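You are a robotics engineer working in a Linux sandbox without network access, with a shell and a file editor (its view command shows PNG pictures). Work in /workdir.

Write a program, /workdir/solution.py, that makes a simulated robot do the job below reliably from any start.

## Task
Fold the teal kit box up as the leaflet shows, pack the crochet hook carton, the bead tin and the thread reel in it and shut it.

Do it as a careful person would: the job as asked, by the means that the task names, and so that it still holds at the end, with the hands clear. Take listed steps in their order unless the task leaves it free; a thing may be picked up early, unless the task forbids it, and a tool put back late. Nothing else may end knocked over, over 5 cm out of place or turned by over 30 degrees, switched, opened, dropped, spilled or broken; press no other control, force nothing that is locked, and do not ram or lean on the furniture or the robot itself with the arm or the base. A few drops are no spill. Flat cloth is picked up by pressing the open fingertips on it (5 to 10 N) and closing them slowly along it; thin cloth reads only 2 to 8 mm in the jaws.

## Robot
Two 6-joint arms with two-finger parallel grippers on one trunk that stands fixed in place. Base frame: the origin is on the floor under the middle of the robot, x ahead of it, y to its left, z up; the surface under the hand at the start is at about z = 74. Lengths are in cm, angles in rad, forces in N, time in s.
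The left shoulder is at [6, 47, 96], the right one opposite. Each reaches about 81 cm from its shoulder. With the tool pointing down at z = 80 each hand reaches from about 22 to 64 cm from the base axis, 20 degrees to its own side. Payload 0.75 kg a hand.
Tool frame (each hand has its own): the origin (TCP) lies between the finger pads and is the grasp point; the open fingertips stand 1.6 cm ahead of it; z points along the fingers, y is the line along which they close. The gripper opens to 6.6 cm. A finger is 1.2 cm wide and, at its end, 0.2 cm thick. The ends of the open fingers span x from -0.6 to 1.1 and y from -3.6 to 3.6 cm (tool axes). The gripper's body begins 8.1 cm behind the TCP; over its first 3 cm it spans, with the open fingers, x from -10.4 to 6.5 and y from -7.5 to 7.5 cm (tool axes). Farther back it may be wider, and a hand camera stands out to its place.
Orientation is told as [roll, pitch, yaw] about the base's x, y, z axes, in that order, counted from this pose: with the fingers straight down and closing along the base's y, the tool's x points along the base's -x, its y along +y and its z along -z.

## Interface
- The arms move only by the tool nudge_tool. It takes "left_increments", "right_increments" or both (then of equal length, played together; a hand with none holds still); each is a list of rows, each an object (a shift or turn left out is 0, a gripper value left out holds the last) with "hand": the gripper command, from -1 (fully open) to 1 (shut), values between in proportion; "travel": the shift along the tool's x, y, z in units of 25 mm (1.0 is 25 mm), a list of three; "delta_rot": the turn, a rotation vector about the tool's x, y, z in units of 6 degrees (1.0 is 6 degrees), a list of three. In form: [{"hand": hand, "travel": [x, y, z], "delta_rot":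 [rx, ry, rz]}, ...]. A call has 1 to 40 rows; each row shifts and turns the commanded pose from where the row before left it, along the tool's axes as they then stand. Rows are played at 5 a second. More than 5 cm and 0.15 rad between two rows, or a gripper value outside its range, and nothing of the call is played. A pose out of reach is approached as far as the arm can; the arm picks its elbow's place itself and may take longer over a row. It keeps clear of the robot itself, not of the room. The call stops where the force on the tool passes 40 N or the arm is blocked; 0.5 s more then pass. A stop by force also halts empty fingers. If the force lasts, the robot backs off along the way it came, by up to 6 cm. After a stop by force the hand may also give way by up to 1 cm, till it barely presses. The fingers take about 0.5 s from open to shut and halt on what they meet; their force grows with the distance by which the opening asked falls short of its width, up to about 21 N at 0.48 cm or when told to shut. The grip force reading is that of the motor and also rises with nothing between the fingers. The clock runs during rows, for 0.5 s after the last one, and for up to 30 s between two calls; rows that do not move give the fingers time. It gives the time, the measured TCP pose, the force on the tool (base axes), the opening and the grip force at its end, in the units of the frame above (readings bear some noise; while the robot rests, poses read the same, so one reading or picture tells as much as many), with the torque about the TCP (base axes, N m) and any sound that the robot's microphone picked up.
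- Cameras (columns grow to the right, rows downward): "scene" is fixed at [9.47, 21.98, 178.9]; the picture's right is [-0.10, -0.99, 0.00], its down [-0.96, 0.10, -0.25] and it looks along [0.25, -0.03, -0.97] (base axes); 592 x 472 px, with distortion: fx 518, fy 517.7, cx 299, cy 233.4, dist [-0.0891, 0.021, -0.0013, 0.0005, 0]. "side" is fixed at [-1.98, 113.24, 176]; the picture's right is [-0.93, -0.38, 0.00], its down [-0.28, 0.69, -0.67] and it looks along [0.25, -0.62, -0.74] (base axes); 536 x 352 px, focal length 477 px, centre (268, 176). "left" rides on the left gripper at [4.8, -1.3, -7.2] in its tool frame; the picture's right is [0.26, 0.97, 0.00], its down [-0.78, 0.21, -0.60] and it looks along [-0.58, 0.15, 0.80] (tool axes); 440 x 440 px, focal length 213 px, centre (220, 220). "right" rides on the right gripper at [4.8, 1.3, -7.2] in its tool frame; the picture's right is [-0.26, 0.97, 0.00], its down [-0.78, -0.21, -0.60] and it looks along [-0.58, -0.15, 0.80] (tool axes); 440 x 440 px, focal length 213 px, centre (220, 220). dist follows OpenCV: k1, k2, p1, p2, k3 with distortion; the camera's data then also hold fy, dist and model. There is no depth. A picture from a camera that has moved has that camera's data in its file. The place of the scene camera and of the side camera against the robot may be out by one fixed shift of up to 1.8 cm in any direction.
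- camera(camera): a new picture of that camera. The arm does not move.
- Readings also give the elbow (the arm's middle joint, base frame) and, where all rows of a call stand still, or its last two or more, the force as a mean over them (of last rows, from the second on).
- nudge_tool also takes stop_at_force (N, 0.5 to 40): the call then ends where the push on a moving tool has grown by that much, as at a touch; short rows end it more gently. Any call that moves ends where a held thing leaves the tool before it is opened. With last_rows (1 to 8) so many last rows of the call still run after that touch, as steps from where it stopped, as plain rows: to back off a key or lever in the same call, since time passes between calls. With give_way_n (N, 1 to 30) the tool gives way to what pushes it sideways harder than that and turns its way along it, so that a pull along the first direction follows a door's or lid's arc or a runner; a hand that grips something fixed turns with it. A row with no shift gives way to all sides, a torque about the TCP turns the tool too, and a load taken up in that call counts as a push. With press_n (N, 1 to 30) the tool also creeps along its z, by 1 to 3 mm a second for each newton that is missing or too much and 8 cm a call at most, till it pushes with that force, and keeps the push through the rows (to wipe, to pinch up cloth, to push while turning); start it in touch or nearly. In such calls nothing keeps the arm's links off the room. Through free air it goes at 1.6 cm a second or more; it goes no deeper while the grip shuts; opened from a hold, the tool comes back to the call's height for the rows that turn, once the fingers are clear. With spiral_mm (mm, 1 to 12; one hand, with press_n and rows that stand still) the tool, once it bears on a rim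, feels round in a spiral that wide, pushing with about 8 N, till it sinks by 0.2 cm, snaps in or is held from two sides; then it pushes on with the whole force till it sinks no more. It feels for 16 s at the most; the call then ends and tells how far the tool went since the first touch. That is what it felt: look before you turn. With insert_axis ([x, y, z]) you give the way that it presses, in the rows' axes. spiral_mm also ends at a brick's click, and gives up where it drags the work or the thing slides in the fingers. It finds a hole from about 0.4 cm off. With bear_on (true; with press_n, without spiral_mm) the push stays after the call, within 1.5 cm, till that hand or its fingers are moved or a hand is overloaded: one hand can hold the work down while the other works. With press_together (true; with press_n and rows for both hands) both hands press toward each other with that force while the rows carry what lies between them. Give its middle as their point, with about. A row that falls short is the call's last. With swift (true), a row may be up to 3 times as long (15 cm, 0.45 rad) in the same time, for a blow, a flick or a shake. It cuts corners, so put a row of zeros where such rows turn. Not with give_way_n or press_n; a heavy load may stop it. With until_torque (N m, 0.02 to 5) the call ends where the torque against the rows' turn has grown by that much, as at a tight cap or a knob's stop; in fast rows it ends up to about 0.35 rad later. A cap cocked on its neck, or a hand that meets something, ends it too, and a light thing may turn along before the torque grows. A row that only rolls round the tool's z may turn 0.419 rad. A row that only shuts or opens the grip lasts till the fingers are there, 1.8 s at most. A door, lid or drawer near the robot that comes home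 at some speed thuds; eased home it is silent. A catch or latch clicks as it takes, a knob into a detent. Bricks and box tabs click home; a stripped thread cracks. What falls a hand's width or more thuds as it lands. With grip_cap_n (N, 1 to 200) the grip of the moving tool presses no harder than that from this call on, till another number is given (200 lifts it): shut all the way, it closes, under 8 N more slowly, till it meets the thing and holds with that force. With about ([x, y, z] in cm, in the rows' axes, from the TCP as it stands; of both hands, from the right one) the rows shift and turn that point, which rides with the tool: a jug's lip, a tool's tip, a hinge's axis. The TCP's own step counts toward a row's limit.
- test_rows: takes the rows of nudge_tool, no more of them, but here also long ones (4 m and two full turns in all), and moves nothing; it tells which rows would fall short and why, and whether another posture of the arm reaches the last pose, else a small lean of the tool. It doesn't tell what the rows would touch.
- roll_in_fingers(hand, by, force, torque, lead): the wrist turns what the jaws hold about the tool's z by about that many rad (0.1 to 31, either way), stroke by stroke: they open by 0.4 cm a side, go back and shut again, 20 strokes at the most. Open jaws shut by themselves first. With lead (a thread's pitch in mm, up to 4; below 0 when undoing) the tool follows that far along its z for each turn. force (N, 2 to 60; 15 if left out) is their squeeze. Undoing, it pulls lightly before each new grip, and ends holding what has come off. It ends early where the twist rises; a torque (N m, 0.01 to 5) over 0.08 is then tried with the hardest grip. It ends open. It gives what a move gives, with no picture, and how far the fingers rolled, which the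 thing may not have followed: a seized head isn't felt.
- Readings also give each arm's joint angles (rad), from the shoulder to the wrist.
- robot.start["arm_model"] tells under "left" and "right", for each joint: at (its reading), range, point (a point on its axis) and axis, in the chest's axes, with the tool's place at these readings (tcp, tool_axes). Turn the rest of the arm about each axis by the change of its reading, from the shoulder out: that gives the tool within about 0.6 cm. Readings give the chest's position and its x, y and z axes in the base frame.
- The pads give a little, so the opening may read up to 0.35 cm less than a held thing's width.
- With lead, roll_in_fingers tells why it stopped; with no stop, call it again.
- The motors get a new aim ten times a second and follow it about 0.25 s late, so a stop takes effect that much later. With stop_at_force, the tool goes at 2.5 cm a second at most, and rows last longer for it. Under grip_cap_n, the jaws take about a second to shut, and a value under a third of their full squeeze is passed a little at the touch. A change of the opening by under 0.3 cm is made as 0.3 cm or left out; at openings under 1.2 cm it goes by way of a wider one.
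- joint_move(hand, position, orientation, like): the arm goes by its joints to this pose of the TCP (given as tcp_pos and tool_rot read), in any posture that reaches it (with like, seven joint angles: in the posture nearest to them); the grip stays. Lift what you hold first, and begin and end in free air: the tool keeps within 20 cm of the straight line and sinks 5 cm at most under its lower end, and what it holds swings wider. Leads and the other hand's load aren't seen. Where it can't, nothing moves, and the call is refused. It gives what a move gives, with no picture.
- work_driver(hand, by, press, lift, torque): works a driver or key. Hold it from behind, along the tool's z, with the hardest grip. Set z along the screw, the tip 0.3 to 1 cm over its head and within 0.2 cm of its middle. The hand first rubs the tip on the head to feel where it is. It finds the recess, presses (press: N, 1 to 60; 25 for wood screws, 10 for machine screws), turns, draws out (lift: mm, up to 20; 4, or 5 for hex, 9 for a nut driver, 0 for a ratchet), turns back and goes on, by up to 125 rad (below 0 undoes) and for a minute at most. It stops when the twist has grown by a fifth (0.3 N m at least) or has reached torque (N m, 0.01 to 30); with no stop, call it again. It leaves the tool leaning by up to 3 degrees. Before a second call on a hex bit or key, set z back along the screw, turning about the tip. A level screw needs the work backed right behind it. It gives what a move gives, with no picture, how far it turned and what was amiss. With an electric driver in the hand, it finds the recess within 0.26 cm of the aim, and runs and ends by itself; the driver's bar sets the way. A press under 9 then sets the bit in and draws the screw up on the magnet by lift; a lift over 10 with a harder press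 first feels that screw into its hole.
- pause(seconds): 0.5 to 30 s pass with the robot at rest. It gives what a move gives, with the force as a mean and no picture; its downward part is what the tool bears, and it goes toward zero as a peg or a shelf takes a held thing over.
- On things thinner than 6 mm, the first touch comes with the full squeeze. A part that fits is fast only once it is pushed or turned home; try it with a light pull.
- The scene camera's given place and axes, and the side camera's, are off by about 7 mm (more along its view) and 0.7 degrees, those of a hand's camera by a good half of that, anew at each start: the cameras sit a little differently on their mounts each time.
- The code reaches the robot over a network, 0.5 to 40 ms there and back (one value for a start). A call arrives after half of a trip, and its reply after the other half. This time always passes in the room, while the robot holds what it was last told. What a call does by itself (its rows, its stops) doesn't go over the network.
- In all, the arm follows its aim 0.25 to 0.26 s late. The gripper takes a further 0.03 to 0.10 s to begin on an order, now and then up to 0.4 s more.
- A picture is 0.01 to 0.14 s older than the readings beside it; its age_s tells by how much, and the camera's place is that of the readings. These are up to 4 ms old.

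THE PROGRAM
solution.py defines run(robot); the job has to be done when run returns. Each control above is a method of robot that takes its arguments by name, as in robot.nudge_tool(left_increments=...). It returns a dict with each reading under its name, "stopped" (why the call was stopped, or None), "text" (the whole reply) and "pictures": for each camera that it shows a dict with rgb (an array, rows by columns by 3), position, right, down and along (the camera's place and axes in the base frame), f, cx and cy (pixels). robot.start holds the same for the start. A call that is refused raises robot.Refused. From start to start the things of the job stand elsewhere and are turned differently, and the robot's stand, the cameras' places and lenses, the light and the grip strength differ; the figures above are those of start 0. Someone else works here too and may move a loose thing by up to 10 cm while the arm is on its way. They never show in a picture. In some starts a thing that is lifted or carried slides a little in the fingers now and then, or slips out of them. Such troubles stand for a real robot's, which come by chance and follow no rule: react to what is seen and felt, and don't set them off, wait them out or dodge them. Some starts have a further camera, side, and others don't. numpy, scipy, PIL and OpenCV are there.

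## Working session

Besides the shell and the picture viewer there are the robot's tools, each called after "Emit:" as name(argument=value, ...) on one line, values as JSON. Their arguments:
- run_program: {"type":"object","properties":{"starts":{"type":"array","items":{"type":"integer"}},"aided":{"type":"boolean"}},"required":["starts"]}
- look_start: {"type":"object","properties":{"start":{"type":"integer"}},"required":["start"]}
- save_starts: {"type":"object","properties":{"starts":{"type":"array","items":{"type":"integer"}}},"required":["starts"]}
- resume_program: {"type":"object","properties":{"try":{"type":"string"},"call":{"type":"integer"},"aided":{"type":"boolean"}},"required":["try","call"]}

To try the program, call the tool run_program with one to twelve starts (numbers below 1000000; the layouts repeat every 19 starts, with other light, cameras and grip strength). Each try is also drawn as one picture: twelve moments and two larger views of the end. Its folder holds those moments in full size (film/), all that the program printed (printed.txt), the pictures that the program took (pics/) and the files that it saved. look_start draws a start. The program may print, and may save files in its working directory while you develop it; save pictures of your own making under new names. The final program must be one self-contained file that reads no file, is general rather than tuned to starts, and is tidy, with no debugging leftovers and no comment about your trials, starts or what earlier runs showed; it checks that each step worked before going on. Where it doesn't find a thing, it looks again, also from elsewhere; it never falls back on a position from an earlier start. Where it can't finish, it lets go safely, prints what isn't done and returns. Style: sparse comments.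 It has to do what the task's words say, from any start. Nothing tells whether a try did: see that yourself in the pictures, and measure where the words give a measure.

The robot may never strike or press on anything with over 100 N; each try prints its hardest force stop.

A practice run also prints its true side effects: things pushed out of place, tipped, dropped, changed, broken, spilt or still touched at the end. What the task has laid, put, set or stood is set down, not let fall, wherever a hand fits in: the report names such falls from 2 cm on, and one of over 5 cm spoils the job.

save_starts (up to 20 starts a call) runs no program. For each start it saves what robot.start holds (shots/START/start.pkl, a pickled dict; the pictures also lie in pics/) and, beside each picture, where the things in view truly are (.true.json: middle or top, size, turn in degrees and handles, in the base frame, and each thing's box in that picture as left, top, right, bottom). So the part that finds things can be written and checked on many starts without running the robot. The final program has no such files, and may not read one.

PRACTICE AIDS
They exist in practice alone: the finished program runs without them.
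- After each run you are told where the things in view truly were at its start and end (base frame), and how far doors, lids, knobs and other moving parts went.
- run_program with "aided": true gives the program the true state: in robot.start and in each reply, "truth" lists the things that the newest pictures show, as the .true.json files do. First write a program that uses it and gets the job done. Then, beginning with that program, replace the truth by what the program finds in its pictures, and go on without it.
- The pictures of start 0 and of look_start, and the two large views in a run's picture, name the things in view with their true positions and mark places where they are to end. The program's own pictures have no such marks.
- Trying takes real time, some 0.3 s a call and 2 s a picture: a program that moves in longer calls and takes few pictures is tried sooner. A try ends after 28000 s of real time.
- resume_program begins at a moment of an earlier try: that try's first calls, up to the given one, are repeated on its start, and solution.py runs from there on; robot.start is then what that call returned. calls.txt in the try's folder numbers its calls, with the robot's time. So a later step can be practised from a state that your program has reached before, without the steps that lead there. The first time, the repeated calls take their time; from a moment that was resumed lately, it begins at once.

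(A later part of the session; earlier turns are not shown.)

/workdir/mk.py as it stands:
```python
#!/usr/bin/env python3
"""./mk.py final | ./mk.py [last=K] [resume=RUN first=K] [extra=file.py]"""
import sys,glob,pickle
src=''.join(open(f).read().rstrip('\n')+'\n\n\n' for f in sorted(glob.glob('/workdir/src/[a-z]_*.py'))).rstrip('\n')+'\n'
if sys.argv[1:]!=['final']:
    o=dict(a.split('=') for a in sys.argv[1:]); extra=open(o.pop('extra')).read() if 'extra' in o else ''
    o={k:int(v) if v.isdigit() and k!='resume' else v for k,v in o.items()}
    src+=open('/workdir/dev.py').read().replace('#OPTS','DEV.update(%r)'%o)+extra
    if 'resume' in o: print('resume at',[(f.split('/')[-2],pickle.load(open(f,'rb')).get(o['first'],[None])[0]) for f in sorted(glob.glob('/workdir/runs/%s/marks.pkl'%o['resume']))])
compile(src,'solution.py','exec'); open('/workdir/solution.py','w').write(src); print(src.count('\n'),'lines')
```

```bash
cd /workdir && ./mk.py && python3 mock.py 8 2>&1 | tail -5 | cut -c1-400; rm -f log.pkl marks.pkl trace.txt looks.pkl; ./mk.py 'resume=053_start*' first=6 last=6
```

```text
1863 lines
== start 8
rc(45 -15)>(51 -19)s0.1t0 rt(29 -9)>(33 -26)s0.1t0 rr(33 -1)>(58 -24)s0.0t10 0@0 1@34 2@62 3@137 4@148 5@151 6@182 7@219 8@235 9@318 10@352 11@369 12@413 calls 437 4s


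resume at [('053_start0', 261), ('053_start1', 284), ('053_start10', 309), ('053_start11', 317), ('053_start12', 268), ('053_start4', 342), ('053_start5', 283), ('053_start6', 325), ('053_start7', 252), ('053_start8', 299)]
1863 lines
```

Emit:
resume_program(try="053_start7", call=252, aided=true)

```text
start 7: the program ran to its end; ended at 539 s after 29 calls; force stops 0; side effects: none; picture: runs/054_start7/film.png
truly, at the start (base frame, cm): teal kit box middle [45.0, 18.6, 74.1], turned 3.0 degrees; crochet hook carton middle [50.2, -17.2, 74.8], turned 13.0 degrees; teal kit box inside top [45.0, 18.7, 74.2], turned 3.0 degrees; bead tin middle [37.2, -10.7, 74.9], turned -88.0 degrees; thread reel middle [50.9, -6.4, 74.9], turned -121.0 degrees; teal kit box back wall middle [44.3, 29.7, 74.1], turned to -0.0 degrees (shut 90.0, open 0.0); teal kit box left back ear middle [33.0, 29.0, 74.1], turned to 0.0 degrees (shut 90.0, open 0.0); teal kit box left side middle [33.7, 17.9, 74.1], turned to -0.0 degrees (shut 90.0, open 0.0); teal kit box lid middle [43.6, 40.5, 74.1], turned to 0.0 degrees (shut 90.0, open 0.0); teal kit box right back ear middle [55.5, 30.3, 74.1], turned to 0.0 degrees (shut 90.0, open 0.0); teal kit box left lid wing middle [33.2, 40.2, 74.1], turned to 0.0 degrees (shut 90.0, open 0.0); teal kit box right side middle [56.3, 19.2, 74.1], turned to -0.0 degrees (shut 90.0, open 0.0); teal kit box right lid wing middle [54.0, 41.5, 74.1], turned to 0.0 degrees (shut 90.0, open 0.0); teal kit box left front ear middle [34.4, 6.7, 74.1], turned to -0.0 degrees (shut 90.0, open 0.0); teal kit box inner wall middle [46.0, 1.6, 74.1], turned to -0.0 degrees (shut 90.0, open 0.0); teal kit box front wall middle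 [45.6, 7.4, 74.1], turned to -0.0 degrees (shut 90.0, open 0.0)
truly, at the end (base frame, cm): teal kit box middle [38.8, -1.3, 74.1], turned -2.0 degrees; crochet hook carton middle [51.2, -19.5, 74.8], turned 90.0 degrees; teal kit box inside top [38.8, -1.1, 74.2], turned -2.0 degrees; bead tin middle [36.0, -26.2, 74.9], turned -88.0 degrees; thread reel middle [58.4, -24.1, 74.9], turned -144.0 degrees; teal kit box lid flap middle [39.6, 31.1, 74.1], turned to 0.1 degrees (shut 90.0, open 0.0); teal kit box wall top middle [38.5, -9.5, 79.5], turned to 86.0 degrees (shut 90.0, open 0.0); teal kit box front wall middle [38.5, -9.7, 76.8], turned to 89.5 degrees (shut 90.0, open 0.0); teal kit box inner wall middle [38.5, -9.2, 76.9], turned to 93.2 degrees (shut 90.0, open 0.0); teal kit box left front ear middle [32.8, -9.3, 76.8], turned to 89.6 degrees (shut 90.0, open 0.0); teal kit box right front ear middle [44.2, -9.6, 76.8], turned to 89.6 degrees (shut 90.0, open 0.0); teal kit box left lid wing middle [29.0, 21.4, 74.1], turned to 0.3 degrees (shut 90.0, open 0.0); teal kit box lid middle [39.3, 20.7, 74.1], turned to 0.0 degrees (shut 90.0, open 0.0); teal kit box right lid wing middle [49.7, 20.8, 74.1], turned to 0.4 degrees (shut 90.0, open 0.0); teal kit box left side middle [30.1, -1.0, 76.8], turned to 89.6 degrees (shut 90.0, open 0.0); teal kit box right side middle [47.4, -1.5, 76.8], turned to 89.6 degrees (shut 90.0, open 0.0)
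truly, parts that move: teal kit box back wall turns from 90 (shut) to 0 (open) degrees: -0 at the start, -8.4 to 0.3 on the way, -0 at the end; teal kit box left back ear turns from 90 (shut) to 0 (open) degrees: 0 at the start, -29.5 to 0.1 on the way, -12.7 at the end; teal kit box left side turns from 90 (shut) to 0 (open) degrees: -0 at the start, -0 to 150.6 on the way, 89.6 at the end; teal kit box lid turns from 90 (shut) to 0 (open) degrees: 0 at the start, -0.3 to 6.9 on the way, 0 at the end; teal kit box right back ear turns from 90 (shut) to 0 (open) degrees: 0 at the start, -30.1 to 0.3 on the way, -12.4 at the end; teal kit box left lid wing turns from 90 (shut) to 0 (open) degrees: 0 at the start, 0 to 0.4 on the way, 0.3 at the end; teal kit box right side turns from 90 (shut) to 0 (open) degrees: -0 at the start, -0 to 151.1 on the way, 89.6 at the end; teal kit box right lid wing turns from 90 (shut) to 0 (open) degrees: 0 at the start, 0 to 0.4 on the way, 0.4 at the end
resumed 053_start7 0.08
6@252 calls 281 154s

fw=90 t=86 iw=93 ns=90 nfe=90 nbe=-13 fs=90 ffe=90 fbe=-12 box [38.8, -1.3, 74.1] -2.0 t0
```

Emit:
resume_program(try="053_start5", call=283, aided=true)

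```text
start 5: the program ran to its end; ended at 575 s after 30 calls; force stops 1, the hardest at 40 N; side effects: none; picture: runs/055_start5/film.png
truly, at the start (base frame, cm): teal kit box middle [46.8, 6.6, 74.1], turned -1.0 degrees; crochet hook carton middle [41.3, -33.9, 74.8], turned -35.0 degrees; teal kit box inside top [46.8, 6.7, 74.2], turned -1.0 degrees; bead tin middle [33.6, -22.1, 74.9], turned -60.0 degrees; thread reel middle [55.9, -17.4, 74.9], turned -78.0 degrees; teal kit box left side middle [35.5, 6.8, 74.1], turned to -0.0 degrees (shut 90.0, open 0.0); teal kit box left front ear middle [35.3, -4.3, 74.1], turned to -0.0 degrees (shut 90.0, open 0.0); teal kit box left back ear middle [35.7, 17.9, 74.1], turned to 0.0 degrees (shut 90.0, open 0.0); teal kit box front wall middle [46.6, -4.6, 74.1], turned to -0.0 degrees (shut 90.0, open 0.0); teal kit box inner wall middle [46.4, -10.4, 74.1], turned to -0.0 degrees (shut 90.0, open 0.0); teal kit box wall top middle [46.5, -7.5, 74.1], turned to -0.0 degrees (shut 90.0, open 0.0); teal kit box back wall middle [47.0, 17.8, 74.1], turned to -0.0 degrees (shut 90.0, open 0.0); teal kit box left lid wing middle [36.8, 29.1, 74.1], turned to 0.0 degrees (shut 90.0, open 0.0); teal kit box right side middle [58.1, 6.4, 74.1], turned to -0.0 degrees (shut 90.0, open 0.0); teal kit box lid middle [47.2, 28.6, 74.1], turned to 0.0 degrees (shut 90.0, open 0.0); teal kit box right front ear middle [57.8, -4.8, 74.1], turned to -0.0 degrees (shut 90.0, open 0.0)
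truly, at the end (base frame, cm): teal kit box middle [38.8, -0.4, 74.1], turned 1.0 degrees; crochet hook carton middle [56.6, -21.3, 74.8], turned 91.0 degrees; teal kit box inside top [38.8, -0.3, 74.2], turned 1.0 degrees; bead tin middle [33.4, -24.8, 74.9], turned -60.0 degrees; thread reel middle [49.4, -24.7, 74.9], turned -78.0 degrees; teal kit box lid flap middle [38.1, 32.0, 74.1], turned to 0.1 degrees (shut 90.0, open 0.0); teal kit box wall top middle [38.9, -8.7, 79.5], turned to 87.0 degrees (shut 90.0, open 0.0); teal kit box front wall middle [38.9, -8.9, 76.8], turned to 89.5 degrees (shut 90.0, open 0.0); teal kit box inner wall middle [38.9, -8.4, 76.9], turned to 92.3 degrees (shut 90.0, open 0.0); teal kit box left front ear middle [33.2, -8.7, 76.8], turned to 89.6 degrees (shut 90.0, open 0.0); teal kit box right front ear middle [44.6, -8.5, 76.8], turned to 89.6 degrees (shut 90.0, open 0.0); teal kit box left lid wing middle [27.9, 21.7, 74.1], turned to 0.2 degrees (shut 90.0, open 0.0); teal kit box lid middle [38.3, 21.6, 74.1], turned to 0.0 degrees (shut 90.0, open 0.0); teal kit box right lid wing middle [48.7, 22.1, 74.1], turned to 0.3 degrees (shut 90.0, open 0.0); teal kit box left side middle [30.1, -0.6, 76.8], turned to 89.3 degrees (shut 90.0, open 0.0); teal kit box right side middle [47.4, -0.2, 76.8], turned to 89.6 degrees (shut 90.0, open 0.0)
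truly, parts that move: teal kit box left side turns from 90 (shut) to 0 (open) degrees: -0 at the start, -0 to 157.2 on the way, 89.3 at the end; teal kit box left front ear turns from 90 (shut) to 0 (open) degrees: -0 at the start, -57.9 to 159.9 on the way, 89.6 at the end; teal kit box left back ear turns from 90 (shut) to 0 (open) degrees: 0 at the start, -57.8 to 0.2 on the way, -29.5 at the end; teal kit box front wall turns from 90 (shut) to 0 (open) degrees: -0 at the start, -0.2 to 90.5 on the way, 89.5 at the end; teal kit box inner wall turns from 90 (shut) to 0 (open) degrees: -0 at the start, -0.1 to 137.7 on the way, 92.3 at the end; teal kit box wall top turns from 90 (shut) to 0 (open) degrees: -0 at the start, -0.3 to 88.3 on the way, 87 at the end; teal kit box back wall turns from 90 (shut) to 0 (open) degrees: -0 at the start, -9.8 to 0.3 on the way, -0.1 at the end; teal kit box left lid wing turns from 90 (shut) to 0 (open) degrees: 0 at the start, 0 to 0.3 on the way, 0.2 at the end
resumed 053_start5 0.06
6@283 calls 313 76s

fw=90 t=87 iw=92 ns=89 nfe=90 nbe=-30 fs=90 ffe=90 fbe=-24 box [38.8, -0.4, 74.1] 1.0 t0
```

```bash
cd /workdir; cat > fv.sh <<'E'
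#!/bin/bash
# front-wall view of traces
for d in "$@"; do echo "#### $d"; awk '/== 6/,/== 7/' runs/$d/trace.txt | grep -E "SEE|BLIND|\. (crease_front|roll_front|press_home)|SETB|REFUS" | sed -E 's/ (nbe|fbe)=-?[0-9]+//g; s/ box \[.*t[0-9]//; s/roll_front_over/rfo/; s/press_home/ph/; s/crease_front/cf/' | cut -c1-150 | head -${N:-24}; done
E
chmod +x fv.sh; ./fv.sh 054_start7 055_start5
```

```text
#### 054_start7
256   SEE sr q0.02 0.00 1 (38.6 -1.7 0) d(0.05 -0.06 0.4) iw 33~2[33] nfe 88~2[87] nbe -12~2[-13] 
258   . cf  R4 (0.18 -17.33 2.45) g2.99/0 F[-8, -4, 6] t=1 iw=33 ns=85 nfe=87 fs=89 ffe=87
259   . cf  R1 (0.26 -17.06 2.70) g1.00/0 F[-1, 0, -9] fw=2 t=1 iw=34 ns=85 nfe=87 fs=89 ffe=87
260   . cf  R29 (0.13 -13.66 7.71) g0.14/13 F[13, 11, -7] fw=42 t=1 iw=32 ns=84 nfe=87 fs=88 ffe=87
261   . cf  R5 (0.19 -14.96 12.39) g4.03/0 F[-1, 1, -7] fw=37 t=1 iw=31 ns=84 nfe=87 fs=88 ffe=87
264   SEE sr q0.02 0.00 1 (38.4 -1.4 0) d(0.15 0.02 0.0) fw 35~3[37] iw 34~5[31] nfe 88~2[87] nbe -12~2[-13] 
266   . rfo  R32 (4.64 -7.61 2.56) g1.96/1 F[-11, -9, 5] fw=90 t=14 iw=141 ns=90 nfe=90 fs=90 ffe=90
267   . rfo  R4 (4.58 -8.17 2.31) g0.56/8 F[-1, 1, 0] fw=90 t=54 iw=126 ns=90 nfe=90 fs=90 ffe=90 >> stopped in row 4 (right hand): the held thing lef
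268   . rfo  L5 (-2.02 5.86 0.15) g0.00/24 F[6, -10, 20] R5 (4.54 -8.11 2.28) g0.56/9 F[-12, -11, 2] fw=90 t=54 iw=125 ns=90 nfe=90 fs=90 ffe=90
269   . rfo  R3 (4.54 -8.10 2.28) g0.54/11 F[-2, -1, 4] fw=90 t=54 iw=125 ns=90 nfe=90 fs=90 ffe=90
270   . ph  L40 (-7.91 -4.28 8.77) g0.00/22 F[-3, 13, 2] fw=90 t=55 iw=125 ns=90 nfe=90 fs=90 ffe=90
271   . ph  L5 (-6.09 -8.26 8.08) g0.00/23 F[-4, 17, 3] fw=90 t=55 iw=125 ns=90 nfe=90 fs=90 ffe=90
272   . ph  L5 (-6.00 -8.34 5.60) g0.00/23 F[-1, 1, 4] fw=90 t=55 iw=125 ns=90 nfe=90 fs=90 ffe=90
273   . ph  L4 (-6.14 -7.98 5.51) g0.00/22 F[8, -18, 17] fw=90 t=56 iw=124 ns=90 nfe=90 fs=90 ffe=90
274   . ph  R5 (4.41 -7.94 2.27) g0.59/8 F[-4, 0, 2] fw=90 t=70 iw=110 ns=90 nfe=90 fs=90 ffe=90
275   . ph  L2 (-6.34 -7.72 5.30) g0.00/22 F[9, -17, 22] fw=90 t=87 iw=93 ns=90 nfe=90 fs=90 ffe=90 >> heard: click, click
276   . ph  L11 (-9.78 -1.33 9.68) g0.00/23 F[4, -14, -4] fw=90 t=87 iw=93 ns=90 nfe=90 fs=90 ffe=90
281   SEE sr q0.01 0.00 1 (38.5 -1.4 -1) d(0.12 -0.01 0.9) nbe -12~2[-13] 
#### 055_start5
287   SEE sr q0.06 0.00 2 (38.7 -1.2 1) d(-0.10 0.27 -0.5) iw 72~2[73] nfe 88~2[87] 
289   . cf  R4 (0.09 -15.32 4.11) g3.00/0 F[-9, -8, 4] t=1 iw=73 ns=86 nfe=87 fs=91 ffe=88
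290   . cf  R1 (0.22 -15.10 4.13) g0.07/31 F[-5, -4, 3] fw=1 t=2 iw=75 ns=86 nfe=87 fs=91 ffe=88
291   . cf  R23 (0.24 -11.87 8.00) g0.15/12 F[13, 16, -4] fw=42 iw=58 ns=86 nfe=87 fs=90 ffe=88
292   . cf  R5 (0.03 -11.12 12.54) g4.03/0 F[0, -2, -7] fw=39 iw=58 ns=86 nfe=87 fs=90 ffe=88
295   SEE sr q0.02 0.00 1 (38.7 -1.1 1) d(-0.07 0.18 -1.2) fw 40~3[39] iw 57~4[58] nfe 88~2[87] 
297   . rfo  R30 (4.97 -7.52 2.78) g1.74/3 F[-12, -14, 7] fw=90 t=18 iw=138 ns=89 nfe=90 fs=90 ffe=90
298   . rfo  R4 (4.84 -8.01 2.45) g0.78/3 F[-3, -4, 0] fw=90 t=49 iw=127 ns=89 nfe=90 fs=90 ffe=90 >> stopped in row 4 (right hand): the held thing le
299   . rfo  L5 (-1.99 5.81 0.33) g0.00/23 F[1, -1, 0] R5 (4.85 -8.03 2.46) g0.70/2 F[-3, -2, 0] fw=90 t=52 iw=126 ns=89 nfe=90 fs=90 ffe=90 >> stoppe
300   . rfo  L8 (-2.05 5.99 0.31) g0.00/23 F[11, -14, 20] R8 (4.59 -7.93 2.43) g0.70/1 F[-8, -6, 2] fw=90 t=53 iw=125 ns=89 nfe=90 fs=90 ffe=90
301   . rfo  R3 (4.53 -7.93 2.43) g0.55/14 F[-13, -10, 0] fw=90 t=54 iw=126 ns=89 nfe=90 fs=90 ffe=90
302   . ph  L40 (-7.91 -4.21 8.72) g0.00/23 F[-4, 14, 2] fw=90 t=54 iw=125 ns=89 nfe=90 fs=90 ffe=90
303   . ph  L5 (-5.81 -8.11 7.99) g0.00/23 F[-6, 17, 2] fw=90 t=54 iw=125 ns=89 nfe=90 fs=90 ffe=90
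304   . ph  L4 (-5.91 -8.48 5.89) g0.00/22 F[0, 0, 4] fw=90 t=54 iw=125 ns=89 nfe=90 fs=90 ffe=90
305   . ph  L4 (-6.02 -8.17 5.78) g0.00/22 F[9, -15, 18] fw=90 t=55 iw=124 ns=89 nfe=90 fs=90 ffe=90
306   . ph  R5 (4.54 -7.91 2.40) g0.59/7 F[1, 3, 2] fw=90 t=71 iw=109 ns=89 nfe=90 fs=90 ffe=90
307   . ph  L2 (-6.11 -8.00 5.54) g0.00/23 F[8, -4, 22] fw=90 t=88 iw=92 ns=89 nfe=90 fs=90 ffe=90 >> heard: click, click
308   . ph  L11 (-9.99 -1.52 9.72) g0.00/22 F[4, -14, -5] fw=90 t=88 iw=92 ns=89 nfe=90 fs=90 ffe=90
313   SEE sr q0.03 0.00 2 (38.6 -0.9 0) d(-0.17 0.14 -0.8)  
```

```bash
cd /workdir && awk '/== 1 /,/== 3/' runs/053_start12/trace.txt | grep -v "\. travel" | sed -E 's/ (nbe|fbe|iw|nfe|ffe|t)=-?[0-9]+//g; s/stopped in row/STOP/; s/the force on the tool/F/' | cut -c1-210 | head -52
```

```text
 35 == 1 make room
 35 find_things
 36   THINGS s tin [33.2 -7.6] h90 [-0.  -0.6] reel [40.3 -7.5] h56 [ 0.  -0.6] carton [ 38.  -15.8] h5 [ 0.2 -0.6]
 36 carry right carton Spot(xy=array([ 51., -19.]), heading=90)
 38   THINGS r carton [ 38.  -15.3] h4 [ 0.2 -0.1]
 40   . carry  R3 (15.84 -33.08 0.68) g4.61/0 F[2, 2, 5]  box [40.7, 21.8, 74.1] -29.0 t0
 41   . carry  R1 (15.77 -33.24 0.41) g0.00/19 F[0, 0, 3]  box [40.7, 21.8, 74.1] -29.0 t0
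 42   . carry  R1 (15.78 -33.27 0.40) g3.60/0 F[0, -1, 2]  box [40.7, 21.8, 74.1] -29.0 t0
 43   . carry  R5 (15.82 -33.05 7.45) g3.60/0 F[-1, -2, -8]  box [40.7, 21.8, 74.1] -29.0 t0
 43 SETBACK carry the carton did not stay in the grip
 44   .   L3 (-21.36 13.46 22.92) g6.59/0 F[4, -1, -4]  box [40.7, 21.8, 74.1] -29.0 t0
 45   .   R3 (15.88 -32.77 8.55) g5.10/0 F[-1, 0, -8]  box [40.7, 21.8, 74.1] -29.0 t0
 45 find_things
 47   THINGS s tin [33.2 -7.6] h90 [-0.  -0.6] reel [40.3 -7.4] h27 [-0.  -0.5] carton [ 36.2 -25. ] h1 [-0.  -0.8]
 47 carry right carton Spot(xy=array([ 51., -22.]), heading=90)
 49   THINGS r carton [ 36.4 -24.3] h1 [ 0.2 -0.1]
 51   . carry  R3 (18.87 -41.93 0.54) g4.61/0 F[1, 0, 5]  box [40.7, 21.8, 74.1] -29.0 t0
 52   . carry  R1 (18.85 -41.99 0.35) g2.53/10 F[1, 0, 6]  box [40.7, 21.8, 74.1] -29.0 t0
 53   . carry  R22 (30.40 -32.43 2.89) g2.53/9 F[2, 1, 4]  box [40.7, 21.8, 74.1] -29.0 t0
 54   . carry  R4 (30.31 -32.75 0.33) g2.53/11 F[-4, -2, 6]  box [40.7, 21.8, 74.1] -29.0 t0
 55   . carry  R1 (30.31 -32.75 0.33) g3.62/0 F[2, 1, 0]  box [40.7, 21.8, 74.1] -29.0 t0
 56   . carry  R5 (30.48 -32.59 7.40) g3.62/0 F[-1, 0, -7]  box [40.7, 21.8, 74.1] -29.0 t0
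 56 carry right tin Spot(xy=array([ 33., -26.]), heading=0)
 58   THINGS r tin [33.1 -7.2] h180 [-0.1 -0.2]
 60   . carry  R3 (7.38 -28.57 0.59) g6.59/0 F[2, 4, 4]  box [40.7, 21.8, 74.1] -29.0 t0
 61   . carry  R1 (7.43 -28.74 0.30) g4.78/10 F[-2, -3, 4]  box [40.7, 21.8, 74.1] -29.0 t0
 62   . carry  R16 (16.54 -44.93 2.48) g4.78/10 F[2, 2, 5]  box [40.7, 21.8, 74.1] -29.0 t0
 63   . carry  R4 (16.78 -45.00 0.31) g4.78/10 F[-2, 0, 9]  box [40.7, 21.8, 74.1] -29.0 t0
 64   . carry  R1 (16.80 -45.00 0.31) g5.89/0 F[2, 0, 0]  box [40.7, 21.8, 74.1] -29.0 t0
 65   . carry  R5 (16.83 -44.89 7.47) g5.89/0 F[-2, 0, -8]  box [40.7, 21.8, 74.1] -29.0 t0
 65 carry right reel Spot(xy=array([ 58., -24.]), heading=0)
 67   THINGS r reel [40.3 -7.2] h45 [ 0.  -0.3]
 69   . carry  R3 (13.79 -25.03 0.57) g6.19/0 F[2, 1, 3]  box [40.7, 21.8, 74.1] -29.0 t0
 70   . carry  R1 (13.73 -25.06 0.41) g4.10/10 F[-3, -4, 5]  box [40.7, 21.8, 74.1] -29.0 t0
 71   . carry  R18 (37.09 -30.99 2.47) g4.10/10 F[-6, -3, 3]  box [40.7, 21.8, 74.1] -29.0 t0
 72   . carry  R4 (37.35 -30.93 0.39) g4.10/10 F[-16, -6, 5]  box [40.7, 21.8, 74.1] -29.0 t0
 73   . carry  R1 (37.33 -30.90 0.40) g5.18/0 F[0, 0, 0]  box [40.7, 21.8, 74.1] -29.0 t0
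 74   . carry  R5 (37.55 -30.69 7.53) g5.18/0 F[-1, 0, -7]  box [40.7, 21.8, 74.1] -29.0 t0
 74 -- calls 39  box [40.7, 21.8, 74.1] -29.0 t0
 74 == 2 fold the sides
 78   SEE slr q0.01 0.00 0 (40.7 21.3 -30) d(0.04 -0.02 -0.5)  
 78 lever_up near side 23 10
 80   . lever_up  L8 (-11.69 0.96 0.15) g6.50/0 F[1, 2, 21]  box [40.7, 21.8, 74.1] -29.0 t0
 81   . lever_up  L1 (-11.62 0.98 0.12) g6.58/0 F[-8, 5, 29]  box [40.7, 21.8, 74.1] -29.0 t0
 82   . lever_up  L2 (-11.52 0.97 0.11) g6.19/3 F[2, -2, 5]  box [40.7, 21.8, 74.1] -30.0 t0 >> STOP 2 (left hand): F passed its limit at 40 N (the readings are from after the 
 83   . lever_up  L6 (-11.48 0.99 0.11) g5.49/6 F[0, 0, 9]  box [40.5, 21.9, 74.1] -30.0 t0 >> STOP 6 (left hand): F passed its limit at 46 N (the readings are from after the 
 84   . lever_up  L6 (-11.52 1.00 0.11) g5.42/5 F[0, 0, 9]  box [40.5, 21.9, 74.1] -30.0 t0 >> STOP 6 (left hand): F passed its limit at 50 N (the readings are from after the 
 85   . lever_up  L17 (-11.22 0.95 0.21) g5.15/8 F[5, -5, 5] ns=2 box [40.9, 21.7, 74.1] -29.0 t0 >> STOP 8 (left hand): F passed its limit at 40 N (the readings are from after the 
 86   . lever_up  L15 (-9.54 0.86 2.06) g5.06/9 F[3, -3, 3] ns=43 box [41.7, 21.3, 74.1] -29.0 t0 >> STOP 15 (left hand): F passed its limit at 40 N (the readings are from after the
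 87   . lever_up  L5 (-9.51 0.91 2.03) g5.02/9 F[-18, 9, 32] ns=42 box [41.8, 21.3, 74.1] -29.0 t0
 88   . lever_up  L14 (-11.39 1.02 7.35) g6.59/0 F[-1, 0, -9] ns=18 box [41.5, 21.5, 74.1] -29.0 t0
 91   SEE slr q0.01 0.00 1 (41.5 21.1 -29) d(-0.00 0.05 -0.1) ns 16~2[18] 
```

```bash
cd /workdir && grep -h "stopped in\|out of reach\|REFUSED\|BLIND" runs/053_start*/trace.txt | sed -E 's/^ *[0-9]+ +\.? *//; s/ [LR][0-9]+ \(.*>> */ /; s/[0-9]+(\.[0-9]+)?/N/g' | cut -c1-90 | sort | uniq -c | sort -rn | head -20; grep -h BLIND runs/053_start*/trace.txt | cut -c1-160 | head; cat src/d_items.py
```

```text
     69 lever_up  left hand out of reach, approached as far as the arm can: row N (row N: the arm 
     29 lever_up  stopped in row N (left hand): the force on the tool passed its limit at N N (the
     26 press_home  left hand out of reach, approached as far as the arm can: row N (row N: the ar
     23 lever_up  stopped in row N (left hand): the held thing left the tool; the commanded pose i
     18 overbend  stopped in row N (left hand): the held thing left the tool; the commanded pose i
      5 roll_front_over  stopped in row N (right hand): the held thing left the tool; the commande
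      3 overbend  stopped in row N (left hand): the force on the tool passed its limit at N N (the
      2 press_home  stopped in row N (left hand): the force on the tool passed its limit at N N (t
      1 roll_front_over  stopped in row N (right hand): the force on the tool passed its limit at 
      1 BLIND sl qN N N (N -N -N) d(N -N N) fw N~N[N] t N~N[N] iw N~N[N] bw N~N[N] l N~N[N] fl N~N
      1 BLIND sl qN N N (N -N -N) d(N -N N)  
747   BLIND sl q0.22 0.00 1 (39.3 -1.5 -0) d(0.26 -0.37 0.6)  
747   BLIND sl q0.21 0.00 1 (39.3 -1.5 -0) d(0.26 -0.37 0.6) fw 90~10[91] t 93~10[96] iw 87~10[84] bw 13~10[16] l 5~10[3] fl 80~10[79] ns 90~10[91] nw 92~10[93]
# ---------------------------------------------------------------- the things to pack

# hues and size of the coloured part seen from above, its height, and the thing's length and width
Kind = namedtuple('Kind', 'hues size level length width')
KINDS = {'tin': Kind((318, 356), (4.3, 4.3), 1.8, 4.9, 4.9),
         'reel': Kind((250, 295), (2.7, 2.7), 1.8, 4.2, 4.2),
         'carton': Kind((38, 66), (14.3, 3.3), .85, 14, 2.6)}
Spot = namedtuple('Spot', 'xy heading')


def sightings(name, picture, eye):
    """Patches of the thing's colour and size that stand out from their ground, as (misfit, spot), best first."""
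    kind, plan, found = KINDS[name], Plan((14, -46), (76, 60), 6), []
    hsv = cv2.cvtColor(np.float32(cv2.GaussianBlur(picture.rgb, (0, 0), .6)), cv2.COLOR_RGB2HSV)

    def coloured(least, slack):
        image = cv2.inRange(hsv, (kind.hues[0] - slack, least, 35), (kind.hues[1] + slack, 1, 255))
        return np.uint8(plan.of(picture, image, *eye, kind.level) > 127)

    for least in (.23, .38):
        faint, patches = coloured(.65 * least, 10), cv2.morphologyEx(coloured(least, 0), cv2.MORPH_CLOSE, disc(7))
        for contour in cv2.findContours(patches, cv2.RETR_EXTERNAL, cv2.CHAIN_APPROX_NONE)[0]:
            points = np.float32(contour[:, 0, ::-1] / plan.per_cm + plan.low)
            middle, sides, heading = cv2.minAreaRect(points)
            if min(sides) < 1.2 or cv2.contourArea(points) < .55 * np.prod(sides):
                continue
            misfit = np.hypot(*np.log((np.sort(sides)[::-1] + .2) / kind.size) * (1, .4 if name == 'carton' else 1))
            rim, inside = (cv2.drawContours(np.zeros_like(faint), [contour], 0, 1, width) for width in (20, -1))
            if misfit < .45 and faint[(rim > 0) & (cv2.dilate(inside, disc(11)) == 0)].mean() < .35:
                found.append((misfit, Spot(vec(*middle), heading + 90 * (sides[1] > sides[0]))))
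    return sorted(found, key=lambda sighting: sighting[0])


def spine(name, spot):
    """Points along a thing's middle, half its width from its outline."""
    reach = (KINDS[name].length - KINDS[name].width) / 2
    return spot.xy + np.outer(np.linspace(-reach, reach, int(reach) + 1), polar(spot.heading))


def room(points, name, spot):
    """The least distance from points on the table to a thing."""
    return np.linalg.norm(points[:, None] - spine(name, spot), axis=2).min() - KINDS[name].width / 2


def grip_axes(heading, tilt):
    """Tool axes with level jaws that close across the heading."""
    return about(UP, heading) @ frame(vec(sin(tilt), 0, -cos(tilt)), vec(0, 1, 0))


def hand_points(gap):
    """Points on the outside of the fingers and on the underside of the gripper, in tool axes."""
    points = [(.25 + a * wide, side * (gap / 2 + b * thick), z) for side in (-1, 1) for a in (-1, 0, 1) for b in (0, 1)
              for z, wide, thick in ((1.6, .6, .2), (0, 1.2, .9), (-1.6, 1.8, 1.6), (-3.4, 2.5, 2.3))]
    for xs, ys, z in (((-2.8, 2.3), (-7.7, -4, 0, 4, 7.7), -7), ((-10.5, -8, -5.5), (-2.3, 0, 2.3), -9.6), ((4.4, 6.6), (-2.3, 0, 2.3), -6.4)):
        points += [(x, y, z) for x in xs for y in ys]
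    return np.array(points)


class Relief(Plan):
    """How high the box, the other things and the robot's platform stand, with a narrow and with a wide berth."""

    def __init__(self, box, others):
        super().__init__(per_cm=4)
        heights = np.float32(25 * (self.xy[..., 0] < 19.3))
        shapes = [(box.point(0, 0)[:2] + corners[:, :2] @ about(UP, box['yaw'])[:2, :2].T, corners[:, 2].max(), .3)
                  for corners in box.corners() if corners[:, 2].max() > 1]
        shapes += [(spine(name, spot)[[0, -1]], 1.9, KINDS[name].width) for name, spot in others]
        for points, height, width in sorted(shapes, key=lambda shape: shape[1]):
            cells = self.cells(points)[:, ::-1].copy()
            cv2.fillConvexPoly(heights, cells, height)
            cv2.polylines(heights, [cells], True, height, int(width * self.per_cm))
        self.layers = [cv2.dilate(heights, disc(size)) for size in (3, 9)]

    def crowding(self, points):
        cells, h = tuple(self.cells(points[:, :2]).T), points[:, 2] - TABLE
        return sum(weight * ((layer[cells] > 0) & (h < layer[cells] + more)).any()
                   for layer, more, weight in zip(self.layers, (0, .8), (1.5, .4)))


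def grips(hand, name, here, there, relief):
    """How well a hand can take a thing here and set it down there, and its axes for both."""
    def rate(spot, R):
        ways = [tip_at(vec(*spot.xy, TABLE + h), R) for h in (.5, 7)]
        points = ways[0].p + hand_points(KINDS[name].width + (1.7 if spot is here else 1)) @ R.T
        return min(margin(hand, ways), .5) - relief.crowding(points) + .05 * R[:, 0] @ unit((SHOULDER[hand] - ways[0].p) * FLAT)

    def best(spot, tilt):
        headings = spot.heading + np.arange(0, 360, 180 if name == 'carton' else 22.5)
        return max(((rate(spot, R), R) for R in (grip_axes(h, tilt) for h in headings)), key=lambda pair: pair[0])

    options = []
    for tilt in (0, 10, -10, 20, -20, 30, -30, 40):
        taking, setting = best(here, tilt), best(there, tilt)
        options.append((taking[0] + setting[0] - 1 - .008 * abs(tilt), taking[1], setting[1]))
    return max(options, key=lambda option: option[0])
```

```bash
cd /workdir && ls && wc -l src/*.py && cat mk.py | head -60
```

```text
core.py
data.py
dev.py
dry.py
ed.py
fl.py
fv.sh
mk.py
mk.sh
mock.py
montage.py
old
pics
pm.py
prim.py
rect.py
reg.py
rl.py
runs
shots
sm.py
solution.py
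src
start0
t_a.py
t_b.py
t_c.py
t_cal1.py
t_cal2.py
t_d.py
t_d2.py
t_e.py
t_f.py
t_fit1.py
t_g.py
t_h.py
t_tip.py
t_top.py
top.py
tr.py
v
vis.py
xlib.py
  163 src/a_geom.py
  188 src/b_model.py
  254 src/c_track.py
   95 src/d_items.py
  211 src/e_hands.py
  307 src/f_bench.py
  427 src/g_fold.py
  107 src/h_job.py
 1752 total
#!/usr/bin/env python3
"""./mk.py final | ./mk.py [last=K] [resume=RUN first=K] [extra=file.py]"""
import sys,glob,pickle
src=''.join(open(f).read().rstrip('\n')+'\n\n\n' for f in sorted(glob.glob('/workdir/src/[a-z]_*.py'))).rstrip('\n')+'\n'
if sys.argv[1:]!=['final']:
    o=dict(a.split('=') for a in sys.argv[1:]); extra=open(o.pop('extra')).read() if 'extra' in o else ''
    o={k:int(v) if v.isdigit() and k!='resume' else v for k,v in o.items()}
    src+=open('/workdir/dev.py').read().replace('#OPTS','DEV.update(%r)'%o)+extra
    if 'resume' in o: print('resume at',[(f.split('/')[-2],pickle.load(open(f,'rb')).get(o['first'],[None])[0]) for f in sorted(glob.glob('/workdir/runs/%s/marks.pkl'%o['resume']))])
compile(src,'solution.py','exec'); open('/workdir/solution.py','w').write(src); print(src.count('\n'),'lines')
```

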